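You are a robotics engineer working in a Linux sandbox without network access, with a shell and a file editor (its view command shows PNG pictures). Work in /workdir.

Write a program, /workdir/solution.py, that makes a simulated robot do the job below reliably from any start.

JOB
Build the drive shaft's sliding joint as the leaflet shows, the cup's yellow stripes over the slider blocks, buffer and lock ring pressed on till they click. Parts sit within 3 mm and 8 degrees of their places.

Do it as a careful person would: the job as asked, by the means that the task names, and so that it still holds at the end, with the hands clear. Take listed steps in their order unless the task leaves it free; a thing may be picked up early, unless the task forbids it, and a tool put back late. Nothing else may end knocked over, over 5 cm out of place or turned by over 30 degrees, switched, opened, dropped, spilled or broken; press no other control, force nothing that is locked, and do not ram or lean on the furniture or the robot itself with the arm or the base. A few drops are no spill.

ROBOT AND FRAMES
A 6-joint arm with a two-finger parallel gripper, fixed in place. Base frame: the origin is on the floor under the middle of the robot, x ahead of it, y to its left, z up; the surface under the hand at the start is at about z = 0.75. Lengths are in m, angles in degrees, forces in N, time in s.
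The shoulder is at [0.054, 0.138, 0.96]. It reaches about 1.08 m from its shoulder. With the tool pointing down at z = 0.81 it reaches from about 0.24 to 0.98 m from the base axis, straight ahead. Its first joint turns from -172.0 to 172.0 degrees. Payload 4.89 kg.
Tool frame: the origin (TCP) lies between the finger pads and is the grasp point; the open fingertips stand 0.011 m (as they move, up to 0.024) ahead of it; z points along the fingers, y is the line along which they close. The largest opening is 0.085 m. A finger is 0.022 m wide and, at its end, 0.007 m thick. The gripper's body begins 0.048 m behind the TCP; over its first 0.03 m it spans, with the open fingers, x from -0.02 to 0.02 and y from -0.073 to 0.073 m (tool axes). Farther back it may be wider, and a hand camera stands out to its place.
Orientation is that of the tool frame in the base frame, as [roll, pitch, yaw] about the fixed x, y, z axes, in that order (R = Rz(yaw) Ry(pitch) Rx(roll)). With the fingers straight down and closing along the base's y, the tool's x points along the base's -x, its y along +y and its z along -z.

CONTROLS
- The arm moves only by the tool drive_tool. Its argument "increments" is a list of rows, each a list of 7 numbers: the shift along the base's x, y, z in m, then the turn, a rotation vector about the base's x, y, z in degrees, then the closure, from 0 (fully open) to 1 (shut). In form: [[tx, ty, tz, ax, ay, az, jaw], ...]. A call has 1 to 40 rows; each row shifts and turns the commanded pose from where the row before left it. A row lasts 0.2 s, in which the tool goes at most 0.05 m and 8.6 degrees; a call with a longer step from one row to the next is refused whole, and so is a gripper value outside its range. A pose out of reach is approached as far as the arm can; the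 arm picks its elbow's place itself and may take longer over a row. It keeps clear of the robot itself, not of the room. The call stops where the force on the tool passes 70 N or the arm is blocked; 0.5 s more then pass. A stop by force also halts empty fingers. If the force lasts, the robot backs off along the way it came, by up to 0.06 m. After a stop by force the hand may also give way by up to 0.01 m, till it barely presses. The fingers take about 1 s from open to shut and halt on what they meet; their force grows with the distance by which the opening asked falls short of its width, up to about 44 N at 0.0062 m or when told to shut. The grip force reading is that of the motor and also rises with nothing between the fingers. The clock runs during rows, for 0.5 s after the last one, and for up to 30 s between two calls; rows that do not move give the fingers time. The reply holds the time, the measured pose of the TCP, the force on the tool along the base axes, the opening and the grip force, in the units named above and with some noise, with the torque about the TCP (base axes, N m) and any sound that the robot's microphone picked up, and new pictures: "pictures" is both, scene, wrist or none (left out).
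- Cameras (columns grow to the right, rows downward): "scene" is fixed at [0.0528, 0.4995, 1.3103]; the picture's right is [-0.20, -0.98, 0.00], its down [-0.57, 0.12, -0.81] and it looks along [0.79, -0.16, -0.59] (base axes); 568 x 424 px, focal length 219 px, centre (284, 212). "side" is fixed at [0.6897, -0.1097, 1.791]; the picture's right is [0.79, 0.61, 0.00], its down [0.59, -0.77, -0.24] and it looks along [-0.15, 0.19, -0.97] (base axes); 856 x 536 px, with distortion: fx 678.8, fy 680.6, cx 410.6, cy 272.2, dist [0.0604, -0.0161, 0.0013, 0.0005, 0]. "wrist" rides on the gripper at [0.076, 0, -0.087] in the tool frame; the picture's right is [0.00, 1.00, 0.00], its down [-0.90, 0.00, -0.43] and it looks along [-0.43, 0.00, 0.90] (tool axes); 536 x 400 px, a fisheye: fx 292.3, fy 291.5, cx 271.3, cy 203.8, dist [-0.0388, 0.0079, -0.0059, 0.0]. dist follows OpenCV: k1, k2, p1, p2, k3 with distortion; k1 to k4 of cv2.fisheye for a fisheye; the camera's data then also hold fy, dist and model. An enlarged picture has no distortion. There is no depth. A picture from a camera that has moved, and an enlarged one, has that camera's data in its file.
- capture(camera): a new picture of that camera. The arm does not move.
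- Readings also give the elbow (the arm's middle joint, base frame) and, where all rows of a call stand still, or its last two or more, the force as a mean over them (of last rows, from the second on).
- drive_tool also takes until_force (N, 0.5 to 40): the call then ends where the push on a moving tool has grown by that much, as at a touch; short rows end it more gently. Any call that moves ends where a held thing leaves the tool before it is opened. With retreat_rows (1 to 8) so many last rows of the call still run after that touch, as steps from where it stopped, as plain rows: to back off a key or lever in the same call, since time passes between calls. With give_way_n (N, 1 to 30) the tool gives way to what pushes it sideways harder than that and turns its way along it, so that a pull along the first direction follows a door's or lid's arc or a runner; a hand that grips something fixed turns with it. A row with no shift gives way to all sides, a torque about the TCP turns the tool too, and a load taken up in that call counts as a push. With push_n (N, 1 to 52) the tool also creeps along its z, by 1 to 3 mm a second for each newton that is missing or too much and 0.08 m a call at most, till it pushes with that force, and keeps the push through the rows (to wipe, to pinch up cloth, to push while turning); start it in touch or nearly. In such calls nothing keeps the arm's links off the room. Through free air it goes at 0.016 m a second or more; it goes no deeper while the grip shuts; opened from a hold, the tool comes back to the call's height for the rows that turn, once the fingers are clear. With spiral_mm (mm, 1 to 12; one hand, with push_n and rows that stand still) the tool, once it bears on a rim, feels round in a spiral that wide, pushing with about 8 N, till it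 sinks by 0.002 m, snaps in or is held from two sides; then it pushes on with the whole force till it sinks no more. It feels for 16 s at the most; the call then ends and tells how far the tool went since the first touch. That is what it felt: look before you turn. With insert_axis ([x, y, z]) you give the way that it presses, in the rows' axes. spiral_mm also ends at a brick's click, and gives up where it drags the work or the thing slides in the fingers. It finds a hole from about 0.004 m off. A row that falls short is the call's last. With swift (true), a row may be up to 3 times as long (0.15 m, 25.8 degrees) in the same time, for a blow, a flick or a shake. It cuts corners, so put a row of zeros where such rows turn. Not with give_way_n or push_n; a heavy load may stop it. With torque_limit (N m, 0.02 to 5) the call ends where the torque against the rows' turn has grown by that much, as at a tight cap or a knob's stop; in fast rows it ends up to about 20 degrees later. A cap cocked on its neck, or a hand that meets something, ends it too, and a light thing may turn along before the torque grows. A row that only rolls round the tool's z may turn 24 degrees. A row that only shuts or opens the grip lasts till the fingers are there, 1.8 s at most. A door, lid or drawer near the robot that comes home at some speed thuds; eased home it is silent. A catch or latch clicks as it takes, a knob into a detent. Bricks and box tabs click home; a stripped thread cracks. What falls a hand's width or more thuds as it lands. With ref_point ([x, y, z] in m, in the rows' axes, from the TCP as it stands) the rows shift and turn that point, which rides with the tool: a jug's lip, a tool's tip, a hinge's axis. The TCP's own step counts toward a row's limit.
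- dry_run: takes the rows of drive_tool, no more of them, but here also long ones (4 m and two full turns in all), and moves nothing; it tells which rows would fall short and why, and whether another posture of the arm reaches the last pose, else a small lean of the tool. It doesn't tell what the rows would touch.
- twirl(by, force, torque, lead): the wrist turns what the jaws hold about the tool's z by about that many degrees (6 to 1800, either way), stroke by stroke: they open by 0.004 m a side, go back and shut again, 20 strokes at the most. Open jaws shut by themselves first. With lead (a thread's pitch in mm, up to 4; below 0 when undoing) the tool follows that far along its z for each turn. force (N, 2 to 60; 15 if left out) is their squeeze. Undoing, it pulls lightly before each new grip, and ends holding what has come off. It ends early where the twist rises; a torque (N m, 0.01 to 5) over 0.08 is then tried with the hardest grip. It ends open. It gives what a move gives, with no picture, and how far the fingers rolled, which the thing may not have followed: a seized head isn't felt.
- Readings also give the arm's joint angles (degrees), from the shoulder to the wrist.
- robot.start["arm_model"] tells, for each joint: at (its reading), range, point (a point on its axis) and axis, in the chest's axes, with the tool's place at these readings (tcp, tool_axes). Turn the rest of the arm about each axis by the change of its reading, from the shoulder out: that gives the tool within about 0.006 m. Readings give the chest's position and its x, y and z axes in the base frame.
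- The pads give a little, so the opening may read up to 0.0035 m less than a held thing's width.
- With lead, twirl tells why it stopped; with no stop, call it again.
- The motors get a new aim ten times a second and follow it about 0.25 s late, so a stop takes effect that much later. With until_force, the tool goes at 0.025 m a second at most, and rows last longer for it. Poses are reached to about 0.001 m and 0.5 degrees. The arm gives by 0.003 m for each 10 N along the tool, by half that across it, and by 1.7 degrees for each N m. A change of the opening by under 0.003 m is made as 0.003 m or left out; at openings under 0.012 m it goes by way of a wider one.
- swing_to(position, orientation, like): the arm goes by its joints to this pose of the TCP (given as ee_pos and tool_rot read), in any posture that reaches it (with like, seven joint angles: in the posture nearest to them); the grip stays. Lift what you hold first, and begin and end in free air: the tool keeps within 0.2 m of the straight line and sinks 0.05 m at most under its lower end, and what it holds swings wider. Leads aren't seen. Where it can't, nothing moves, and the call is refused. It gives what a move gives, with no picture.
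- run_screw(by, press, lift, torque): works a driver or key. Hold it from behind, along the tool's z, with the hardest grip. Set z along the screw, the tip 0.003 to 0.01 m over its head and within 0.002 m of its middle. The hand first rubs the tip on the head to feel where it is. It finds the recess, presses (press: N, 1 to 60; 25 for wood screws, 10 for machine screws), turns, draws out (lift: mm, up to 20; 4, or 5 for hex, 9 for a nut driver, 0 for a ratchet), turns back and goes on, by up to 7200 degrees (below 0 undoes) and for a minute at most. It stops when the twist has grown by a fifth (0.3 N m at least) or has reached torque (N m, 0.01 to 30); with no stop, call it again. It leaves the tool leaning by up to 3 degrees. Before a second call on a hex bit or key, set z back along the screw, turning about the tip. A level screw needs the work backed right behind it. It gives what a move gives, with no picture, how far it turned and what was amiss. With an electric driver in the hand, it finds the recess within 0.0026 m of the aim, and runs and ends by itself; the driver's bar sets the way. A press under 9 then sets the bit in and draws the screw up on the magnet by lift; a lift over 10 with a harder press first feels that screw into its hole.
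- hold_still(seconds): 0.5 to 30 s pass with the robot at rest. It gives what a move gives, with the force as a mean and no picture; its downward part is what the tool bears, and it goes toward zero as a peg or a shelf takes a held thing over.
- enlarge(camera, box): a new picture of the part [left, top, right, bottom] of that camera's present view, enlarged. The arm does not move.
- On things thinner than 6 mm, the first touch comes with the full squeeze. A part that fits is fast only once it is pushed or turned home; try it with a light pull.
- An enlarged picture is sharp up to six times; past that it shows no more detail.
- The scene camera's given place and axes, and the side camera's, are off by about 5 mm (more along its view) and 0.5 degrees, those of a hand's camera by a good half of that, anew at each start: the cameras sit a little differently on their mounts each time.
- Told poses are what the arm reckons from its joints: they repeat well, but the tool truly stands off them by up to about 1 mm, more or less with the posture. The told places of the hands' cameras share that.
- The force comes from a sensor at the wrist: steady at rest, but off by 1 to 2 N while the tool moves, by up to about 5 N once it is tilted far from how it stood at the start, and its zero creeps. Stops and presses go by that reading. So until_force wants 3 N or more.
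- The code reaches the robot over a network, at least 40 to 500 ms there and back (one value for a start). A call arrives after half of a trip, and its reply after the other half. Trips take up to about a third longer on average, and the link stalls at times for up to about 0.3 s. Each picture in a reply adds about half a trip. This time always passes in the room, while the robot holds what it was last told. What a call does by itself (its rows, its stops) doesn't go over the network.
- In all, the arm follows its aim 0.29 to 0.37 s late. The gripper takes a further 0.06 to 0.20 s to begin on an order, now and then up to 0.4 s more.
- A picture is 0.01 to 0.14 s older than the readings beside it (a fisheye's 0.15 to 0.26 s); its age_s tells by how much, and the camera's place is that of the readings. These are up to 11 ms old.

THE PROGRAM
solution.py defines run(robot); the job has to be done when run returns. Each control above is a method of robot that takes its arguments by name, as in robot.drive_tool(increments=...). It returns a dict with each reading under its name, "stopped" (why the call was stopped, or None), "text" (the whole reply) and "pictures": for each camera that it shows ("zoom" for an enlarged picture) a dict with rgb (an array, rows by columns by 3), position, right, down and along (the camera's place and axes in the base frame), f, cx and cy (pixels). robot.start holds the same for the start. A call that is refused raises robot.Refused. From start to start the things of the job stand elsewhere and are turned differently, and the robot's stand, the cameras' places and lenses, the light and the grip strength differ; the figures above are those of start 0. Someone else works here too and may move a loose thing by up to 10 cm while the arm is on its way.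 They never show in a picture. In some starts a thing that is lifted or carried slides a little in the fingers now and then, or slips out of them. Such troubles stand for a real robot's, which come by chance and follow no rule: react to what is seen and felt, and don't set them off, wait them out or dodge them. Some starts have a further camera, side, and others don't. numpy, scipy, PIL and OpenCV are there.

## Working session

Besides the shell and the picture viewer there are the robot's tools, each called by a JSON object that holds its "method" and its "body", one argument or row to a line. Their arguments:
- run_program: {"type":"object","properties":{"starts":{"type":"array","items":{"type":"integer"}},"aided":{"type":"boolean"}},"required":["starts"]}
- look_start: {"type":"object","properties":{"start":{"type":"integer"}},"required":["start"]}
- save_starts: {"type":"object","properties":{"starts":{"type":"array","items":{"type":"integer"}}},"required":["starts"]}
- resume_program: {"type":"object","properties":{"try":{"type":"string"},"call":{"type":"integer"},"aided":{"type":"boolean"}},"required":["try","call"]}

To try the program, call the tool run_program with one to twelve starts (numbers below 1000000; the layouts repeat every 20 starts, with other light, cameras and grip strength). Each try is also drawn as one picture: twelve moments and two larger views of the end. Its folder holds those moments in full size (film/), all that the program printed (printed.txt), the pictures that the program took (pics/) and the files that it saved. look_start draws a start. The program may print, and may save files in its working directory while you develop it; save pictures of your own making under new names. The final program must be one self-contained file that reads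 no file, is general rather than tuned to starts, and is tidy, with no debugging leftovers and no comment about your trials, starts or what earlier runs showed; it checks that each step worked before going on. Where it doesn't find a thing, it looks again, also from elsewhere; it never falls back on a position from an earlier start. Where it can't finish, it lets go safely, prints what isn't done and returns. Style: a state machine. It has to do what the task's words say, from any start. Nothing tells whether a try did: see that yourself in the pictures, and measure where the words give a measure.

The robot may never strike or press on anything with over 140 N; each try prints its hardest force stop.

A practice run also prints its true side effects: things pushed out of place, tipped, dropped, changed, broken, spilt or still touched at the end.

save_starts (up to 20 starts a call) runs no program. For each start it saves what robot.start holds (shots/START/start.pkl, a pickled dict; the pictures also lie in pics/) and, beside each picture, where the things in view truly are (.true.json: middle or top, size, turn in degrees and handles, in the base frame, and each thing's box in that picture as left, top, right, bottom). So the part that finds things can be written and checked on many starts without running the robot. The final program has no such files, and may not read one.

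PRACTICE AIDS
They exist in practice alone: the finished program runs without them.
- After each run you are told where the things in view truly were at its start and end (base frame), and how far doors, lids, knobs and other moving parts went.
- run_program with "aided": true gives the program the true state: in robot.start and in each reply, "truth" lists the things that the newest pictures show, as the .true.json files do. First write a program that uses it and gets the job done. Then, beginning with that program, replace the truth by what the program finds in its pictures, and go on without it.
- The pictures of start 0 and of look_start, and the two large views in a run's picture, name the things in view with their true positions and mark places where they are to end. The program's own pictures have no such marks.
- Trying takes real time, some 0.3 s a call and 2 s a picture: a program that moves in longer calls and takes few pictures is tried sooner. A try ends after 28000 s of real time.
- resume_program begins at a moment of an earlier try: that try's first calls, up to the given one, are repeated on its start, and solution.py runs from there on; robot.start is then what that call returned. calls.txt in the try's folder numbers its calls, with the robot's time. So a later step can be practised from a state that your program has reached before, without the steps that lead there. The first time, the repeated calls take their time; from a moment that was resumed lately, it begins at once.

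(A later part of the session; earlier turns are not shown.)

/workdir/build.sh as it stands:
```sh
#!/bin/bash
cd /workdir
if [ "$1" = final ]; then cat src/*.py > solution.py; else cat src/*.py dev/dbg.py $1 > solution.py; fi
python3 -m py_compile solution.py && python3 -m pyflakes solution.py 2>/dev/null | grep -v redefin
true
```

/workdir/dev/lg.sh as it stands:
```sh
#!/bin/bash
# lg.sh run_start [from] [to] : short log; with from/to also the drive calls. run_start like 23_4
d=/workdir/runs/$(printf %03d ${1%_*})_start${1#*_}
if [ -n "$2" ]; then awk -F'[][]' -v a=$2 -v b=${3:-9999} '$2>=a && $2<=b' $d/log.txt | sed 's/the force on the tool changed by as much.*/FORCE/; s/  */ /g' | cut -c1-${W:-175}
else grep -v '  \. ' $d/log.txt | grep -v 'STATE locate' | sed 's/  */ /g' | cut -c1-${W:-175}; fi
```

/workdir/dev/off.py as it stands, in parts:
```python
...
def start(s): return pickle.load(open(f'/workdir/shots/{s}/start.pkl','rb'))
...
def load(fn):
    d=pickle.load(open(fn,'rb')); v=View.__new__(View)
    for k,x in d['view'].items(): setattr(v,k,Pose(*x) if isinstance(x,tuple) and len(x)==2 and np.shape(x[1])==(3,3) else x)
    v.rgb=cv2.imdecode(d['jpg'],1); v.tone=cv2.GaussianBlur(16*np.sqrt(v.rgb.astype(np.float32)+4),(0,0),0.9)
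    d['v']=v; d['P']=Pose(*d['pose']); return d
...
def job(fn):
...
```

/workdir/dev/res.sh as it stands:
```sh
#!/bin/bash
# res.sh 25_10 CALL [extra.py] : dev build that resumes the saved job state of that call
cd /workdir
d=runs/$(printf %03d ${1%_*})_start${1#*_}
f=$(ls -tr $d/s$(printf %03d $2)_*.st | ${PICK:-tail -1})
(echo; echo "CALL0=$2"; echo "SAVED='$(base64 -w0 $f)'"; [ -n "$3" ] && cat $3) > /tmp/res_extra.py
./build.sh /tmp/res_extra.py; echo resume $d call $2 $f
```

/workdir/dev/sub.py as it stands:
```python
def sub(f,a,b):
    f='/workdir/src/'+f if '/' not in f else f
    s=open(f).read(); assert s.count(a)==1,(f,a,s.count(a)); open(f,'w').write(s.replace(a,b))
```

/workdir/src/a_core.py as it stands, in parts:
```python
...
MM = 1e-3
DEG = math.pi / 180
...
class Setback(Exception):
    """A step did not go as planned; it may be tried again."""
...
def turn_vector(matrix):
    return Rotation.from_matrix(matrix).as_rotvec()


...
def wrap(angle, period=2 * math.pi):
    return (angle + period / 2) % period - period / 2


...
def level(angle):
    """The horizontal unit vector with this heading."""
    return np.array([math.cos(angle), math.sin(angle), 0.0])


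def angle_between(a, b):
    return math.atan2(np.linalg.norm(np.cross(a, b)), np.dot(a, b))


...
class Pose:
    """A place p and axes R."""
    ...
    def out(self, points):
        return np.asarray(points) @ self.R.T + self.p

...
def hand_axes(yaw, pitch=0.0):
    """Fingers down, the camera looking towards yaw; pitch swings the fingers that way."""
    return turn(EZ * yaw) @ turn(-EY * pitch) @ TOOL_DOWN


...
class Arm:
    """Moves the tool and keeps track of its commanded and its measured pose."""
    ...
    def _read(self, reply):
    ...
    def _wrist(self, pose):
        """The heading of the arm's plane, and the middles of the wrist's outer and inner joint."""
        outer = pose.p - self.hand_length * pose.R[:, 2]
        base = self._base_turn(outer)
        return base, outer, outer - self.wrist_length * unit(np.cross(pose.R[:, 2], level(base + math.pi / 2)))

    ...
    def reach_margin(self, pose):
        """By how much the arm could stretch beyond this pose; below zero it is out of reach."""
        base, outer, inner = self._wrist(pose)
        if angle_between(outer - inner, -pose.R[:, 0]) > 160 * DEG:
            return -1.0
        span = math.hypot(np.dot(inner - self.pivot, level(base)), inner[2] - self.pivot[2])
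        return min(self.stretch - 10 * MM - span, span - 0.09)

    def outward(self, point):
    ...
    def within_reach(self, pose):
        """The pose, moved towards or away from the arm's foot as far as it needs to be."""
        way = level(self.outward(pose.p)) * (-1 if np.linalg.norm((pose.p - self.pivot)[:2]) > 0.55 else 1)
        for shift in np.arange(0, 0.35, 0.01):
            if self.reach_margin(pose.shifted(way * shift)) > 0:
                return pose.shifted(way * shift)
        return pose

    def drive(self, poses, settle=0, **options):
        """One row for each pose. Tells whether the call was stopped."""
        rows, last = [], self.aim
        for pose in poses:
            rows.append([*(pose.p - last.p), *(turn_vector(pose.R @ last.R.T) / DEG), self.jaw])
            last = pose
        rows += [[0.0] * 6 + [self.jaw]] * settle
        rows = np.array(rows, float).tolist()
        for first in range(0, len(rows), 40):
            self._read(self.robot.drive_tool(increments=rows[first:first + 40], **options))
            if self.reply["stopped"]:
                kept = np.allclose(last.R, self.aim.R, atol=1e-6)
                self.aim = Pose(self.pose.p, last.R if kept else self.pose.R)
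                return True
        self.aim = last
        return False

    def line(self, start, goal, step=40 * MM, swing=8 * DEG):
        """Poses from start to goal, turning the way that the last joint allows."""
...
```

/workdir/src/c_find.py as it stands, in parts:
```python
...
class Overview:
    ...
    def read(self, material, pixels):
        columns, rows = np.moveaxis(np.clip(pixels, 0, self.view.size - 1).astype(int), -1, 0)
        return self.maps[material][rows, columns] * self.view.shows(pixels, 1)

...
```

```bash
cd /workdir && W=330 dev/lg.sh 43_72 846 905 | grep -v ' fit ' | sed 's/stops so far: [0-9], the hardest at [0-9]* N//' | grep -v 'feel<advance\|shift<advance' | head -48; grep -c 'out of reach' runs/03[0-9]*/log.txt | grep -v ':0'
```

```text
[849] . grip<let_go<set_down [-200.2 -47.8 53. ] [179.4, -70.4, 34.9] F [3.4 0.5 3.1] w37.0 g0 !! 
[850] . shift<back_off<let_go<set_down [-200.1 -46.9 103. ] [179.4, -70.4, 34.9] F [2.9 0.5 2.9] w37.0 g0 !! 
[850] STATE locate lock ring t1651 cpu11
[851] . follow<travel<overlook<locate [-199.8 -47.1 944.2] [179.5, -70.7, 34.2] F [3. 0.9 2.9] w85.1 g0 !! out of reach, approached as far as the arm can: row 20 (row 20: joint 3 at its end (1 is at the shoulder); sho
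[852] . follow<travel<overlook<locate [-198.9 -46.4 943.8] [178.2, -70.9, 36.0] F [3.1 0.3 2.8] w85.1 g0 !! out of reach, approached as far as the arm can: row 1 (row 1: joint 3 at its end (1 is at the shoulder); short
[854] . follow<travel<search<locate [-169.7 -46.8 942.7] [178.3, -70.0, 37.2] F [3.4 0.1 3.2] w85.1 g0 !! out of reach, approached as far as the arm can: row 3 (row 3: joint 3 at its end (1 is at the shoulder); short
[856] . follow<travel<search<locate [-168.9 -46.1 941.5] [178.1, -70.1, 37.8] F [3.2 0.2 2.9] w85.1 g0 !! out of reach, approached as far as the arm can: row 3 (row 3: joint 3 at its end (1 is at the shoulder); short
[857] . follow<travel<search<locate [-168.9 -46. 941.4] [178.2, -70.1, 37.7] F [3.2 0.4 3.2] w85.1 g0 !! 
[858] STATE approach lock ring t1661 cpu14
[859] . follow<travel<hover<approach [-168.2 -45.1 940.7] [178.4, -70.0, 37.7] F [3.7 0. 3.3] w37.6 g0 !! out of reach, approached as far as the arm can: row 3 (row 3: joint 3 at its end (1 is at the shoulder); short
[860] . follow<travel<hover<approach [-167.6 -45.3 901.5] [178.2, -70.1, 37.7] F [ 3.3 -0. 3.2] w37.6 g0 !! 
[862] . follow<travel<hover<approach [-160.6 -43. 900.9] [178.0, -66.6, 43.8] F [3.4 0.5 3.3] w37.6 g0 !! out of reach, approached as far as the arm can: row 4 (row 4: joint 3 at its end (1 is at the shoulder); short
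[863] . follow<travel<hover<approach [-161.1 -42.8 844. ] [178.1, -66.5, 43.9] F [3.6 0. 3.4] w37.6 g0 !! 
[865] . follow<travel<hover<approach [-149.8 -40.6 844.7] [178.1, -61.3, 51.7] F [ 3.5 -0.5 2.7] w37.6 g0 !! out of reach, approached as far as the arm can: row 4 (row 4: the arm is stretched; short by 0.007 m and 6.0 d
[866] . follow<travel<hover<approach [-150.1 -39.7 844. ] [178.2, -61.3, 51.7] F [ 3.2 -0.1 3.2] w37.6 g0 !! 
[868] . follow<travel<hover<approach [-149.1 -39.2 843.4] [177.7, -60.8, 52.8] F [3.8 0.4 2.9] w37.6 g0 !! out of reach, approached as far as the arm can: row 3 (row 3: joint 3 at its end (1 is at the shoulder); short
[869] . follow<travel<hover<approach [-149.3 -38.9 786.8] [177.8, -60.8, 52.7] F [3.7 0. 2.6] w37.6 g0 !! 
[869] STATE pick lock ring t1682 cpu20
[870] . follow<move<place<pick [ 32.7 12.9 154.1] [-178.1, 28.9, -155.7] F [2.6 2. 7.1] w43.2 g5 !!  | stopped in row 38: the force on the tool passed its limit at 102 N (th
[870] TROUBLE Setback the arm was stopped: stopped in row 38: the force on the tool passed its limit at 102 N (the readings are from after the stop); the commanded pose is now the measured one
[870] STATE recover lock ring t1691 cpu20
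[871] . rest<recover [ 33. 13.6 155.6] [-177.9, 29.0, -155.5] F [-0.3 -0.9 5.1] w42.9 g1 !! 
[872] . grip<recover [ 33.5 13.2 156.9] [-177.7, 29.1, -155.2] F [ 1.6 -0.7 6.3] w56.4 g2 !! 
[873] . shift<back_off<recover [ 33. 13.1 203.3] [-177.9, 29.0, -155.4] F [ 1.6 -0.3 1.3] w50.8 g0 !! 
[873] STATE locate lock ring t1701 cpu20
[873] STATE approach lock ring t1701 cpu20
[874] . follow<travel<hover<approach [ 40.6 18.9 141.3] [-179.6, 31.2, -150.4] F [1.1 2.7 6.7] w38.9 g2 !!  | stopped in row 11: the force on the tool passed its limit at 102 N (th
[874] TROUBLE Setback the arm was stopped: stopped in row 11: the force on the tool passed its limit at 102 N (the readings are from after the stop); the commanded pose is now the measured one
[874] STATE recover lock ring t1705 cpu20
[875] . rest<recover [ 40.2 19.7 142.4] [-179.7, 31.6, -150.5] F [1.8 0.7 3.3] w38.0 g1 !! 
[876] . grip<recover [ 41. 19. 142.1] [-179.7, 31.5, -150.5] F [ 1.4 -0.2 2.2] w45.9 g0 !! 
[877] . shift<back_off<recover [ 40.9 18.9 192.4] [-179.7, 31.5, -150.5] F [ 1.8 -0.5 1.8] w45.9 g0 !! 
[877] STATE locate lock ring t1709 cpu20
[877] STATE approach lock ring t1709 cpu20
[878] . follow<travel<hover<approach [ 40.2 17.5 142. ] [179.9, 31.1, -150.8] F [4. 3. 7.1] w38.9 g0 !!  | stopped in row 11: the force on the tool passed its limit at 103 N (th
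[878] TROUBLE Setback the arm was stopped: stopped in row 11: the force on the tool passed its limit at 103 N (the readings are from after the stop); the commanded pose is now the measured one
[878] STATE recover lock ring t1713 cpu20
[879] . rest<recover [ 39.8 18.6 141.9] [179.7, 31.4, -151.1] F [1.6 4.9 9.3] w39.6 g2 !! 
[880] . grip<recover [ 39.5 19.4 141.6] [179.7, 31.2, -151.3] F [1.5 0.1 2.5] w47.2 g0 !! 
[881] . shift<back_off<recover [ 39.8 16.7 189.9] [179.7, 31.2, -150.8] F [ 1.4 -0.1 1.6] w47.2 g0 !! 
[881] STATE locate lock ring t1719 cpu20
[881] STATE approach lock ring t1719 cpu20
[882] . follow<travel<hover<approach [ 39.2 17.7 141.9] [-180.0, 30.4, -150.5] F [2. 1.9 9. ] w38.0 g3 !!  | stopped in row 13: the force on the tool passed its limit at 103 N (th
[882] TROUBLE Setback the arm was stopped: stopped in row 13: the force on the tool passed its limit at 103 N (the readings are from after the stop); the commanded pose is now the measured one
[882] STATE recover lock ring t1723 cpu20
[883] . rest<recover [ 38.8 18.5 142.1] [179.8, 30.5, -150.9] F [1.1 2.6 4.5] w38.0 g1 !! 
[884] . grip<recover [ 38.7 18.7 142.1] [179.8, 30.5, -150.9] F [1.6 0.1 2. ] w45.9 g0 !! 
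[885] . shift<back_off<recover [ 38.9 17.4 192.3] [179.8, 30.5, -150.9] F [ 1.4 -0.2 1.7] w45.9 g0 !! 
```

```bash
cd /workdir; grep -h 'out of reach' runs/03[0-8]*/log.txt | cut -c1-260 | head -20
```

```text
(no output)
```

```bash
cd /workdir && cat dev/off.py; grep -m1 ' F \[' runs/038_start72/log.txt | cut -c1-200; grep '^\[[0-9]*\] F ' runs/038_start72/log.txt; sed -n '767p' runs/043_start72/calls.txt | cut -c1-300; W=500 dev/lg.sh 43_72 767 767; grep -n -i "dry_run" dev/*.py | head
```

```text
import pickle,json,glob,sys
src=''.join(open('/workdir/src/'+f).read() for f in sorted(__import__('os').listdir('/workdir/src')) if f.endswith('.py'))
exec(src)
np.set_printoptions(precision=2,suppress=True,linewidth=200)
def start(s): return pickle.load(open(f'/workdir/shots/{s}/start.pkl','rb'))
def things(s):
    T={}
    for f in glob.glob(f'/workdir/shots/{s}/pics/*.true.json'):
        for t in json.load(open(f))['things']: T[(t['name'],tuple(t['centre']))]=t
    return list(T.values())
def wrist(st):
    return View(st['pictures']['wrist'],Pose(st['ee_pos'],Rotation.from_euler('xyz',st['tool_rot'],degrees=True).as_matrix()))
def load(fn):
    d=pickle.load(open(fn,'rb')); v=View.__new__(View)
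    for k,x in d['view'].items(): setattr(v,k,Pose(*x) if isinstance(x,tuple) and len(x)==2 and np.shape(x[1])==(3,3) else x)
    v.rgb=cv2.imdecode(d['jpg'],1); v.tone=cv2.GaussianBlur(16*np.sqrt(v.rgb.astype(np.float32)+4),(0,0),0.9)
    d['v']=v; d['P']=Pose(*d['pose']); return d
def draw(v,items,gamma=1.0,scale=1):
    im=(255*(v.rgb/255.)**gamma).astype(np.uint8); im=cv2.resize(im,None,fx=scale,fy=scale,interpolation=cv2.INTER_CUBIC)
    for shape,pose,screens in items:
        e=visible_edges(v,shape,pose,screens)
        for u in v.project(pose.out(e[:,0]))*scale-0.5: cv2.circle(im,(int(u[0]*16),int(u[1]*16)),16,(255,0,255),-1,cv2.LINE_AA,4)
    return im[...,::-1].copy()
def truth(d,name,near=None):
    c=[t for t in d['truth'] if name in t['name'].split()[-1]]
    return min(c,key=lambda t:np.linalg.norm(np.array(t['centre'])-(d['P'].p if near is None else near)))
def job(fn):
    import zlib,re
    class Rb: start=start(int(re.search(r'start(\d+)',fn).group(1))%20); Refused=KeyError
    j=Job(Rb); d=pickle.loads(zlib.decompress(open(fn,'rb').read()))
    def un(o,d,only=None):
        for k,v in d.items():
            if (only is None or k in only): setattr(o,k,Pose(v[1],v[2]) if v[0]=='P' else v[1])
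    un(j,d['job']); j.grasp=j.grasp and Grasp(j.grasp.p,j.grasp.R,d.get('gw') or j.parts[d['todo'][0]].width,d['rp'],d.get('gd',False))
    un(j.arm,d['arm'],('aim','pose','jaw','opening','pivot','side_offset','hand_length','wrist_length','stretch')); j.eye.mount=d['mount']
    for p,x in zip(j.parts,d['parts']): un(p,x,('pose','fallen','holder','steady','last_place'))
    j.todo=[j.parts[k] for k in d['todo']]
    for p in j.parts:
        if p not in j.todo: p.pose=j.home_of(p)
    if d['bench']: j.bench=Bench(j.fixture,j.parts); un(j.bench,d['bench'])
    return j
[2]   . grip<find_fixture [ 614.7  175.6 1105.5] [-180.0, 0.0, -179.9] F [-0.1 -0.   0.1] w85.1 g0 
[32] F [730.6  30.2 749.9] 0.07 mount [-2.3  3.3 -3.7  2.2 -4.7  4.1]
767 1462.5 s drive_tool
[767] . follow<travel<set_down [-200.1 -47.9 54. ] [179.3, -70.5, 34.9] F [3.8 0.6 3. ] w27.7 g34 !! out of reach, approached as far as the arm can: row 29 (row 29: the arm would meet the robot's body; short by 
```

```bash
cd /workdir && cat > /tmp/t1.py <<'E'
exec(open('/workdir/dev/off.py').read())
import os
j=job(glob.glob('runs/043_start72/s766_set_down.st')[0])
a=j.arm
print(a.pivot,a.side_offset,a.hand_length,a.wrist_length,a.stretch)
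P=Pose(j.fixture.out(np.array([-200.1,-47.9,54])*MM),Rotation.from_euler('xyz',[179.3,-70.5,34.9],degrees=True).as_matrix())
print(P.p,a._wrist(P),a.reach_margin(P))
st=start(12); print(st['arm_model']); print(st['text'][:1500])
E
python3 /tmp/t1.py; grep -h "robot's body" runs/0*/log.txt | cut -c1-250 | head -5; ls runs/043_start72/film
```

```text
[0.06 0.   0.96] 0.13398216 0.2419 0.10007397264024247 0.8170321074975506
[ 0.53 -0.02  0.8 ] (-0.9138384435474244, array([ 0.34, -0.15,  0.88]), array([ 0.28, -0.07,  0.87])) 0.12031397580086006
{'at': [27.83, -6.79, 0.0, 100.47, 93.71, 89.98, 27.77], 'range': [[-170.0, 170.0], [-95.0, 112.0], [0.0, 0.0], [2.0, 164.0], [-66.0, 273.0], [-170.0, 170.0], [-175.0, 175.0]], 'point': [[0.06, 0.0, 0.0], [-0.0044, 0.122, 0.0], [-0.0044, 0.122, 0.0], [0.0123, -0.0173, 0.422], [0.3582, 0.1653, 0.3969], [0.2989, 0.2777, 0.3969], [0.3874, 0.3244, 0.2969]], 'axis': [[0.0, 0.0, 1.0], [-0.4668, 0.8844, 0.0], [0.0, 0.0, 0.0], [-0.4668, 0.8844, 0.0], [0.4668, -0.8844, 0.0], [-0.8844, -0.4668, -0.0006], [0.0003, 0.0006, -1.0]], 'slides': [False, False, False, False, False, False, False], 'tcp': [0.3875, 0.3245, 0.1549], 'tool_axes': [[-1.0, -0.001, -0.0003], [-0.001, 1.0, 0.0006], [0.0003, 0.0006, -1.0]]}
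time_s: 0.0
ee_pos: [0.3875, 0.3246, 1.115]
tool_rot: [-180.0, 0.0, -179.9]
ft_force: [0.0, 0.0, 0.0]
torque: [0.0, 0.0, 0.0]
gripper_width: 0.0853
gripper_force: 0.0
joint angles: [27.8, -6.8, 0.0, 100.5, 93.7, 90.0, 27.8]
elbow: [0.0119, -0.017, 1.3821]
chest position: [0.0001, -0.0001, 0.96]
chest axes: [[1.0, 0.0, 0.0], [0.0, 1.0, 0.0], [0.0, 0.0, 1.0]]
[767]   . follow<travel<set_down [-200.1  -47.9   54. ] [179.3, -70.5, 34.9] F [3.8 0.6 3. ] w27.7 g34 !! out of reach, approached as far as the arm can: row 29 (row 29: the arm would meet the robot's body; short by 
00_1259s.png
01_1325s.png
02_1325s.png
03_1397s.png
04_1471s.png
05_1471s.png
06_1549s.png
07_1549s.png
08_1632s.png
09_1719s.png
10_1719s.png
11_1767s.png
```

```bash
cd /workdir && cat > dev/reach.py <<'E'
def run(robot):
    arm=Arm(robot); rng=np.random.default_rng(1); out=[]
    while len(out)<500:
        p=np.array([rng.uniform(0.2,0.9),rng.uniform(-0.5,0.6),0.75+rng.choice([0.03,0.06,0.12,0.25])])
        pitch=rng.choice([-74,-60,-60,-35,0,32,30])*DEG; yaw=rng.uniform(-np.pi,np.pi)
        P=Pose(p,hand_axes(yaw,pitch))
        if arm.reach_margin(P)<=0 or np.hypot(*p[:2])<0.3: continue
        top=Pose([*p[:2],max(p[2],0.9)],P.R)
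        way=arm.line(arm.aim,arm.within_reach(top),0.15,20*DEG)+[P]
        rows=[];last=arm.aim
        for q in way:
            rows.append([*(q.p-last.p),*(turn_vector(q.R@last.R.T)/DEG),0.0]); last=q
        try: t=robot.dry_run(increments=np.array(rows,float).tolist())['text']
        except robot.Refused as e: t='REFUSED '+str(e)
        out.append((p,yaw,pitch,len(rows),t))
    _pk.dump(out,open('reach.pkl','wb'))
E
./build.sh dev/reach.py
```

```text
(no output)
```

{"method": "run_program", "body": {
  "starts": [0],
  "aided": true
}}

```text
start 0: the program ran to its end; ended at 102 s after 500 calls; force stops 0; side effects: none; picture: runs/044_start0/film.png
truly, at the start (base frame, m): rubber boot middle [0.375, 0.139, 0.775], turned 18.0 degrees; cross pin middle [0.529, 0.357, 0.765], turned -89.0 degrees; slider block middle [0.638, 0.255, 0.758], turned 17.0 degrees; slider block middle [0.74, 0.083, 0.758], turned -155.0 degrees; striped drive cup middle [0.591, -0.082, 0.79], turned 2.0 degrees; boot band middle [0.645, 0.4, 0.754], turned -159.0 degrees; stub bearing middle [0.461, 0.02, 0.756], turned 88.0 degrees; end buffer middle [0.7, 0.197, 0.756], turned -51.0 degrees; lock ring middle [0.635, -0.2, 0.764], turned -90.0 degrees; drive shaft leaflet middle [0.869, 0.08, 0.883], turned -90.0 degrees
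truly, at the end (base frame, m): rubber boot middle [0.375, 0.139, 0.775], turned 18.0 degrees; cross pin middle [0.529, 0.357, 0.765], turned -89.0 degrees; slider block middle [0.638, 0.255, 0.758], turned 17.0 degrees; slider block middle [0.74, 0.083, 0.758], turned -155.0 degrees; striped drive cup middle [0.591, -0.082, 0.79], turned 2.0 degrees; boot band middle [0.645, 0.4, 0.754], turned -159.0 degrees; stub bearing middle [0.461, 0.02, 0.756], turned 88.0 degrees; end buffer middle [0.7, 0.197, 0.756], turned -51.0 degrees; lock ring middle [0.635, -0.2, 0.764], turned -90.0 degrees; drive shaft leaflet middle [0.869, 0.08, 0.883], turned -90.0 degrees
```

```bash
cd /workdir && cat > /tmp/t2.py <<'E'
exec(open('/workdir/dev/off.py').read())
import collections,re
class Rb: start=start(0)
a=Arm(Rb)
D=pickle.load(open('runs/044_start0/reach.pkl','rb'))
print(collections.Counter(re.sub(r'[-\d.]+','#',d[4])[:130] for d in D).most_common(12))
bad=[];good=[]
for p,yaw,pitch,n,t in D:
    P=Pose(p,hand_axes(yaw,pitch)); base,outer,inner=a._wrist(P)
    fore=inner-a.side_offset*level(base+math.pi/2)
    span=math.hypot(np.dot(inner-a.pivot,level(base)),inner[2]-a.pivot[2])
    row=(round(span,3),round(np.dot(inner-a.pivot,level(base)),3),round(inner[2],2),round(np.hypot(*outer[:2]),2),round(np.hypot(*fore[:2]),2),int(pitch/DEG),int(wrap(yaw-base)/DEG),n)
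    (bad if 'short' in t else good).append((row,t))
print(len(bad),len(good))
for r,t in sorted(bad)[:70]: print(r,re.sub(r'\s+',' ',t)[:150])
print([r for r,t in sorted(good)[:25]])
E
python3 /tmp/t2.py | sed 's/np.float64//g'
```

```text
[('every row is in reach', 468), ("would fall short: row #, # (row #: the arm would meet the robot's body; short by # m and # degrees; no clear posture reaches the l", 18), ("would fall short: row # (row #: the arm would meet the robot's body; short by # m and # degrees; no clear posture reaches the last", 6), ("would fall short: row #, # (row #: the arm would meet the robot's body; short by # m and # degrees; another posture of the arm rea", 4), ("would fall short: row #, #, # (row #: the arm would meet the robot's body; short by # m and # degrees; another posture of the arm ", 2), ("would fall short: row #, #, #, # (row #: the arm would meet the robot's body; short by # m and # degrees; no clear posture reaches", 1), ("would fall short: row # (row #: the arm would meet the robot's body; short by # m and # degrees; another posture of the arm reache", 1)]
32 468
(0.092, (0.034), (1.05), (0.21), (0.09), -59, -130, 9) would fall short: row 8, 9 (row 8: the arm would meet the robot's body; short by 0.027 m and 14.0 degrees; another posture of the arm reaches the last
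(0.1, (0.02), (1.06), (0.22), (0.07), -59, -117, 12) would fall short: row 11, 12 (row 11: the arm would meet the robot's body; short by 0.025 m and 16.0 degrees; another posture of the arm reaches the l
(0.111, (0.072), (1.04), (0.24), (0.13), -59, 133, 8) would fall short: row 7, 8 (row 7: the arm would meet the robot's body; short by 0.015 m and 7.0 degrees; another posture of the arm reaches the last 
(0.112, (0.11), (0.98), (0.28), (0.17), 29, 46, 5) would fall short: row 5 (row 5: the arm would meet the robot's body; short by 0.083 m and 0.0 degrees; another posture of the arm reaches the last pos
(0.122, (0.118), (0.93), (0.3), (0.17), -35, 149, 7) would fall short: row 7 (row 7: the arm would meet the robot's body; short by 0.121 m and 1.0 degrees; no clear posture reaches the last pose from her
(0.124, (0.084), (0.87), (0.27), (0.11), -59, -101, 11) would fall short: row 10, 11 (row 10: the arm would meet the robot's body; short by 0.032 m and 15.0 degrees; no clear posture reaches the last pose f
(0.126, (0.09), (1.05), (0.24), (0.15), -59, -128, 8) would fall short: row 7, 8 (row 7: the arm would meet the robot's body; short by 0.02 m and 7.0 degrees; no clear posture reaches the last pose from h
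(0.129, (0.129), (0.96), (0.31), (0.19), 32, -8, 4) would fall short: row 4 (row 4: the arm would meet the robot's body; short by 0.075 m and 0.0 degrees; no clear posture reaches the last pose from her
(0.131, (0.057), (1.08), (0.27), (0.11), 32, 92, 5) would fall short: row 5 (row 5: the arm would meet the robot's body; short by 0.028 m and 0.0 degrees; no clear posture reaches the last pose from her
(0.131, (0.127), (0.93), (0.31), (0.17), -74, -80, 9) would fall short: row 8, 9 (row 8: the arm would meet the robot's body; short by 0.004 m and 3.0 degrees; no clear posture reaches the last pose from 
(0.132, (0.08), (1.06), (0.27), (0.14), -59, 113, 7) would fall short: row 6, 7 (row 6: the arm would meet the robot's body; short by 0.01 m and 3.0 degrees; no clear posture reaches the last pose from h
(0.137, (0.093), (0.86), (0.27), (0.15), -59, 105, 8) would fall short: row 7, 8 (row 7: the arm would meet the robot's body; short by 0.022 m and 8.0 degrees; no clear posture reaches the last pose from 
(0.147, (0.086), (1.08), (0.27), (0.11), 29, 89, 4) would fall short: row 4 (row 4: the arm would meet the robot's body; short by 0.009 m and 0.0 degrees; no clear posture reaches the last pose from her
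(0.17, (0.139), (0.86), (0.3), (0.17), -59, -123, 12) would fall short: row 11, 12 (row 11: the arm would meet the robot's body; short by 0.027 m and 13.0 degrees; no clear posture reaches the last pose f
(0.219, (0.187), (0.85), (0.36), (0.23), -59, -112, 10) would fall short: row 10 (row 10: the arm would meet the robot's body; short by 0.011 m and 0.0 degrees; no clear posture reaches the last pose from h
(0.263, (0.224), (0.82), (0.38), (0.26), -74, -100, 10) would fall short: row 10 (row 10: the arm would meet the robot's body; short by 0.048 m and 0.0 degrees; no clear posture reaches the last pose from h
(0.273, (0.194), (0.77), (0.3), (0.18), -74, -111, 13) would fall short: row 10, 11, 12, 13 (row 10: the arm would meet the robot's body; short by 0.048 m and 16.0 degrees; no clear posture reaches the las
(0.329, (0.321), (0.89), (0.49), (0.38), -59, 94, 8) would fall short: row 7, 8 (row 7: the arm would meet the robot's body; short by 0.004 m and 2.0 degrees; no clear posture reaches the last pose from 
(0.344, (0.333), (0.87), (0.49), (0.38), -74, 103, 6) would fall short: row 5, 6 (row 5: the arm would meet the robot's body; short by 0.084 m and 14.0 degrees; no clear posture reaches the last pose from
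(0.363, (0.35), (0.86), (0.52), (0.41), -59, 103, 6) would fall short: row 5, 6 (row 5: the arm would meet the robot's body; short by 0.018 m and 4.0 degrees; another posture of the arm reaches the last 
(0.375, (0.375), (0.97), (0.55), (0.43), -59, 98, 6) would fall short: row 5, 6 (row 5: the arm would meet the robot's body; short by 0.017 m and 3.0 degrees; no clear posture reaches the last pose from 
(0.411, (0.358), (0.76), (0.48), (0.41), -74, 124, 8) would fall short: row 6, 7, 8 (row 6: the arm would meet the robot's body; short by 0.032 m and 8.0 degrees; another posture of the arm reaches the la
(0.479, (0.458), (1.1), (0.63), (0.51), -59, 96, 6) would fall short: row 5, 6 (row 5: the arm would meet the robot's body; short by 0.013 m and 3.0 degrees; no clear posture reaches the last pose from 
(0.539, (0.534), (0.88), (0.7), (0.59), -59, 96, 6) would fall short: row 5, 6 (row 5: the arm would meet the robot's body; short by 0.016 m and 2.0 degrees; no clear posture reaches the last pose from 
(0.627, (0.625), (1.01), (0.78), (0.68), -74, 101, 8) would fall short: row 7, 8 (row 7: the arm would meet the robot's body; short by 0.055 m and 16.0 degrees; no clear posture reaches the last pose from
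(0.632, (0.63), (0.91), (0.8), (0.68), -59, 95, 6) would fall short: row 5, 6 (row 5: the arm would meet the robot's body; short by 0.015 m and 2.0 degrees; no clear posture reaches the last pose from 
(0.673, (0.659), (1.09), (0.83), (0.72), -74, 85, 7) would fall short: row 6, 7 (row 6: the arm would meet the robot's body; short by 0.007 m and 2.0 degrees; no clear posture reaches the last pose from 
(0.728, (0.726), (0.92), (0.89), (0.78), -59, 94, 8) would fall short: row 7, 8 (row 7: the arm would meet the robot's body; short by 0.005 m and 2.0 degrees; no clear posture reaches the last pose from 
(0.748, (0.728), (0.79), (0.84), (0.78), -74, 125, 8) would fall short: row 6, 7, 8 (row 6: the arm would meet the robot's body; short by 0.051 m and 9.0 degrees; another posture of the arm reaches the la
(0.753, (0.74), (1.1), (0.89), (0.79), -59, 97, 9) would fall short: row 8, 9 (row 8: the arm would meet the robot's body; short by 0.008 m and 3.0 degrees; no clear posture reaches the last pose from 
(0.754, (0.742), (1.09), (0.9), (0.79), -59, 99, 9) would fall short: row 8, 9 (row 8: the arm would meet the robot's body; short by 0.009 m and 3.0 degrees; no clear posture reaches the last pose from 
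(0.779, (0.768), (1.09), (0.93), (0.82), -59, 101, 6) would fall short: row 5, 6 (row 5: the arm would meet the robot's body; short by 0.021 m and 3.0 degrees; no clear posture reaches the last pose from 
[(0.152, (0.147), (1.0), (0.32), (0.2), -59, -56, 7), (0.166, (0.159), (0.91), (0.27), (0.2), -59, 138, 12), (0.166, (0.159), (1.01), (0.29), (0.17), -59, -47, 9), (0.19, (0.19), (0.97), (0.35), (0.24), -35, -122, 6), (0.195, (0.193), (0.93), (0.35), (0.25), -59, 115, 9), (0.197, (0.125), (1.11), (0.32), (0.19), 0, 86, 5), (0.21, (0.209), (0.98), (0.38), (0.27), -59, -69, 6), (0.213, (0.211), (0.99), (0.38), (0.25), -59, -67, 8), (0.215, (0.199), (0.88), (0.33), (0.19), -74, -102, 12), (0.216, (0.191), (1.06), (0.35), (0.22), -59, -116, 11), (0.217, (0.197), (1.05), (0.34), (0.2), -35, -47, 9), (0.22, (0.213), (1.01), (0.35), (0.24), -59, -37, 8), (0.222, (0.199), (0.86), (0.36), (0.26), -59, -103, 7), (0.229, (0.209), (1.05), (0.37), (0.22), 0, 109, 5), (0.229, (0.224), (0.92), (0.41), (0.28), -59, -85, 7), (0.23, (0.172), (1.11), (0.36), (0.21), 0, 99, 4), (0.236, (0.143), (1.15), (0.32), (0.19), -35, -148, 11), (0.236, (0.235), (0.97), (0.41), (0.29), 32, -74, 5), (0.246, (0.225), (1.06), (0.39), (0.28), 29, -69, 4), (0.247, (0.246), (0.97), (0.41), (0.31), 29, -20, 3), (0.258, (0.201), (1.12), (0.35), (0.21), 29, 144, 5), (0.258, (0.208), (1.11), (0.39), (0.25), 0, -133, 11), (0.259, (0.254), (1.01), (0.43), (0.3), 29, 108, 5), (0.262, (0.196), (0.79), (0.33), (0.26), -74, -126, 9), (0.265, (0.264), (0.98), (0.41), (0.32), -59, -39, 6)]
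```

```bash
cd /workdir && cat > /tmp/t2.py <<'E'
exec(open('/workdir/dev/off.py').read())
class Rb: start=start(0)
a=Arm(Rb)
D=pickle.load(open('runs/044_start0/reach.pkl','rb'))
R=[]
for p,yaw,pitch,n,t in D:
    P=Pose(p,hand_axes(yaw,pitch)); base,outer,inner=a._wrist(P)
    ahead=np.dot(inner-a.pivot,level(base))
    R.append((-np.dot(P.R[:,2],level(base+math.pi/2)),ahead,inner[2]-a.pivot[2],pitch/DEG,wrap(yaw-base)/DEG,'short' in t,a.reach_margin(P)))
R=np.array(R)
print(R[np.argsort(-R[:,0])][:36])
print(R[np.argsort(R[:,1])][:45,1:6])
E
python3 /tmp/t2.py
```

```text
[[  0.96   0.66   0.13 -74.    85.4    1.     0.13]
 [  0.94   0.8   -0.03 -74.    78.3    0.     0.01]
 [  0.94   0.62   0.05 -74.   101.89   1.     0.18]
 [  0.93   0.26   0.17 -74.    76.56   0.     0.22]
 [  0.93   0.33  -0.09 -74.   103.67   1.     0.25]
 [  0.89   0.61  -0.03 -74.    67.52   0.     0.2 ]
 [  0.88   0.78   0.19 -74.    65.61   0.     0.  ]
 [  0.88   0.34   0.19 -74.    65.57   0.     0.3 ]
 [  0.87   0.49   0.16 -60.    90.14   0.     0.29]
 [  0.87   0.54   0.03 -60.    89.44   0.     0.27]
 [  0.87   0.68  -0.03 -60.    89.25   0.     0.13]
 [  0.87   0.62  -0.06 -60.    89.06   0.     0.18]
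 [  0.87   0.36   0.17 -60.    88.17   0.     0.31]
 [  0.86   0.32  -0.07 -60.    94.21   1.     0.24]
 [  0.86   0.73  -0.04 -60.    94.34   1.     0.08]
 [  0.86   0.63  -0.05 -60.    95.66   1.     0.18]
 [  0.86   0.37  -0.01 -60.    83.53   0.     0.28]
 [  0.86   0.53  -0.08 -60.    96.53   1.     0.27]
 [  0.86   0.46   0.14 -60.    96.71   1.     0.33]
 [  0.86   0.74   0.14 -60.    97.16   1.     0.05]
 [  0.86   0.38   0.01 -60.    98.51   1.     0.29]
 [  0.86   0.75  -0.   -60.    81.23   0.     0.06]
 [  0.86   0.74   0.13 -60.    99.03   1.     0.05]
 [  0.85   0.77   0.13 -60.   101.27   1.     0.03]
 [  0.84   0.35  -0.1  -60.   103.5    1.     0.27]
 [  0.84   0.63   0.01 -60.    76.2    0.     0.18]
 [  0.84   0.66  -0.02 -60.    75.03   0.     0.15]
 [  0.83   0.09  -0.1  -60.   105.77   1.     0.05]
 [  0.83   0.57  -0.02 -60.   107.43   0.     0.23]
 [  0.82   0.42   0.11 -60.   108.05   0.     0.35]
 [  0.82   0.58  -0.11 -60.   108.94   0.     0.22]
 [  0.82   0.57   0.   -74.    58.17   0.     0.23]
 [  0.82   0.6    0.02 -60.    70.55   0.     0.21]
 [  0.81   0.52  -0.01 -60.    69.74   0.     0.28]
 [  0.81   0.42  -0.01 -60.    69.53   0.     0.33]
 [  0.81   0.57   0.01 -74.    57.08   0.     0.24]]
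[[   0.02    0.1   -60.   -117.54    1.  ]
 [   0.03    0.09  -60.   -130.94    1.  ]
 [   0.06    0.12   32.     92.83    1.  ]
 [   0.06    0.28   30.    119.01    0.  ]
 [   0.07    0.08  -60.    133.02    1.  ]
 [   0.08    0.1   -60.    113.37    1.  ]
 [   0.08   -0.09  -60.   -101.16    1.  ]
 [   0.09    0.12   30.     89.85    1.  ]
 [   0.09    0.09  -60.   -128.01    1.  ]
 [   0.09   -0.1   -60.    105.77    1.  ]
 [   0.11    0.02   30.     46.64    1.  ]
 [   0.12   -0.03  -35.    149.23    1.  ]
 [   0.12    0.28    0.   -127.04    0.  ]
 [   0.13    0.15    0.     86.64    0.  ]
 [   0.13   -0.03  -74.    -80.59    1.  ]
 [   0.13    0.     32.     -8.62    1.  ]
 [   0.14   -0.1   -60.   -123.17    1.  ]
 [   0.14    0.19  -35.   -148.53    0.  ]
 [   0.15    0.04  -60.    -56.47    0.  ]
 [   0.15    0.25   30.     92.9     0.  ]
 [   0.16    0.05  -60.    -47.7     0.  ]
 [   0.16   -0.05  -60.    138.01    0.  ]
 [   0.17    0.15    0.     99.65    0.  ]
 [   0.19   -0.11  -60.   -112.17    1.  ]
 [   0.19    0.01  -35.   -122.79    0.  ]
 [   0.19    0.1   -60.   -116.71    0.  ]
 [   0.19   -0.03  -60.    115.81    0.  ]
 [   0.19   -0.19  -74.   -111.21    1.  ]
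 [   0.2     0.28    0.    111.93    0.  ]
 [   0.2    -0.17  -74.   -126.67    0.  ]
 [   0.2     0.09  -35.    -47.1     0.  ]
 [   0.2    -0.08  -74.   -102.07    0.  ]
 [   0.2    -0.1   -60.   -103.83    0.  ]
 [   0.2     0.16   30.    144.9     0.  ]
 [   0.2     0.2    32.    -34.85    0.  ]
 [   0.21    0.15    0.   -133.31    0.  ]
 [   0.21    0.02  -60.    -69.94    0.  ]
 [   0.21    0.09    0.    109.75    0.  ]
 [   0.21    0.03  -60.    -67.94    0.  ]
 [   0.21    0.05  -60.    -37.2     0.  ]
 [   0.21   -0.17  -74.   -119.22    0.  ]
 [   0.22    0.15    0.     86.      0.  ]
 [   0.22   -0.14  -74.   -100.82    1.  ]
 [   0.22   -0.04  -60.    -85.08    0.  ]
 [   0.22    0.1    30.    -69.43    0.  ]]
```

```bash
cd /workdir && cat dev/sub.py && cat > /tmp/e1.py <<'E'
exec(open('/workdir/dev/sub.py').read())
f='src/a_core.py'
sub(f,'''        """By how much the arm could stretch beyond this pose; below zero it is out of reach."""
        base, outer, inner = self._wrist(pose)
        if angle_between(outer - inner, -pose.R[:, 0]) > 160 * DEG:
            return -1.0
        span = math.hypot(np.dot(inner - self.pivot, level(base)), inner[2] - self.pivot[2])
        return min(self.stretch - 10 * MM - span, span - 0.09)
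''','''        """How far this pose is from where the arm is stretched or meets itself; below zero it is out of reach."""
        base, outer, inner = self._wrist(pose)
        if (angle_between(outer - inner, -pose.R[:, 0]) > 160 * DEG
                or angle_between(pose.R[:, 2], level(base - math.pi / 2)) < 36 * DEG):
            return -1.0
        ahead, up = np.dot(inner - self.pivot, level(base)), inner[2] - self.pivot[2]
        span = math.hypot(ahead, up)
        return min(self.stretch - 10 * MM - span, span - 0.16, ahead + 0.8 * up - 0.15)
''')
sub(f,'''            self._read(self.robot.drive_tool(increments=rows[first:first + 40], **options))
''','''            self._read(self.robot.drive_tool(increments=rows[first:first + 40], **options))
            if "out of reach" in self.reply["text"]:
                self.aim = self.pose
                raise Setback("the arm could not reach a pose")
''')
E
python3 /tmp/e1.py && ./build.sh && python3 - <<'E'
exec(open('/workdir/dev/off.py').read())
class Rb: start=start(0)
a=Arm(Rb)
D=pickle.load(open('/workdir/runs/044_start0/reach.pkl','rb'))
import collections
print(collections.Counter(('short' in t,a.reach_margin(Pose(p,hand_axes(yaw,pitch)))>0) for p,yaw,pitch,n,t in D))
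print([(p,yaw,pitch,t) for p,yaw,pitch,n,t in D if 'short' in t and a.reach_margin(Pose(p,hand_axes(yaw,pitch)))>0])
E
grep -h -o 'out of reach.*' runs/0[0-4]*/printed.txt runs/0[0-4]*/log.txt 2>/dev/null | cut -c1-90 | sed 's/[0-9]\+/#/g' | sort | uniq -c; grep -n -i 'commanded' runs/043_start72/log.txt | head -3 | cut -c1-300
```

```text
def sub(f,a,b):
    f='/workdir/src/'+f if '/' not in f else f
    s=open(f).read(); assert s.count(a)==1,(f,a,s.count(a)); open(f,'w').write(s.replace(a,b))
Counter({(False, np.True_): 441, (True, False): 30, (False, False): 27, (True, np.True_): 2})
[(array([ 0.51, -0.3 ,  0.78]), 1.6875675771831258, np.float64(-1.2915436464758039), "would fall short: row 6, 7, 8 (row 6: the arm would meet the robot's body; short by 0.032 m and 8.0 degrees; another posture of the arm reaches the last pose)"), (array([ 0.87, -0.42,  0.81]), 1.776764831118319, np.float64(-1.2915436464758039), "would fall short: row 6, 7, 8 (row 6: the arm would meet the robot's body; short by 0.051 m and 9.0 degrees; another posture of the arm reaches the last pose)")]
      1 out of reach, approached as far as the arm can: row # (row #: joint # at its end (# is a
      6 out of reach, approached as far as the arm can: row # (row #: joint # at its end (# is at 
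      1 out of reach, approached as far as the arm can: row # (row #: the arm is stretched; short 
      1 out of reach, approached as far as the arm can: row # (row #: the arm would meet the rob
40:[682]   . feel<advance<set_down [ -60.4 -132.4   26.7] [179.7, 18.2, 179.7] F [ 0.8 -0.5  1.8] w28.1 g34 !! stopped in row 9: the force on the tool changed by as much as was asked; the commanded pose now lies on the ro
82:[716]   . feel<advance<lower<press_home [  0.7  -0.9 195.5] [180.0, 0.1, -117.4] F [ 0.9 -0.5  0.7] w18.8 g0 !! stopped in row 6: the force on the tool changed by as much as was asked; the commanded pose now lies on the ro
295:[870] TROUBLE Setback the arm was stopped: stopped in row 38: the force on the tool passed its limit at 102 N (the readings are from after the stop); the commanded pose is now the measured one
```

```bash
cd /workdir && sed -i 's|level(base - math.pi / 2)) < 36 \* DEG|level(base - math.pi / 2)) < 45 * DEG|' src/a_core.py && ls runs/043_start72/*.st && dev/res.sh 43_72 735
```

```text
runs/043_start72/s667_locate.st
runs/043_start72/s671_approach.st
runs/043_start72/s673_pick.st
runs/043_start72/s679_set_down.st
runs/043_start72/s687_locate.st
runs/043_start72/s691_approach.st
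runs/043_start72/s693_pick.st
runs/043_start72/s701_seat_part.st
runs/043_start72/s711_press_home.st
runs/043_start72/s735_take_off.st
runs/043_start72/s736_pick.st
runs/043_start72/s743_set_down.st
runs/043_start72/s751_locate.st
runs/043_start72/s755_approach.st
runs/043_start72/s757_pick.st
runs/043_start72/s766_set_down.st
runs/043_start72/s850_locate.st
runs/043_start72/s858_approach.st
runs/043_start72/s869_pick.st
runs/043_start72/s870_recover.st
runs/043_start72/s873_approach.st
runs/043_start72/s873_locate.st
runs/043_start72/s874_recover.st
runs/043_start72/s877_approach.st
runs/043_start72/s877_locate.st
runs/043_start72/s878_recover.st
runs/043_start72/s881_approach.st
runs/043_start72/s881_locate.st
runs/043_start72/s882_recover.st
runs/043_start72/s885_approach.st
runs/043_start72/s885_locate.st
runs/043_start72/s886_recover.st
runs/043_start72/s889_approach.st
runs/043_start72/s889_locate.st
runs/043_start72/s890_recover.st
runs/043_start72/s893_approach.st
runs/043_start72/s893_locate.st
runs/043_start72/s895_recover.st
runs/043_start72/s898_approach.st
runs/043_start72/s898_locate.st
runs/043_start72/s899_give_up.st
resume runs/043_start72 call 735 runs/043_start72/s735_take_off.st
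```

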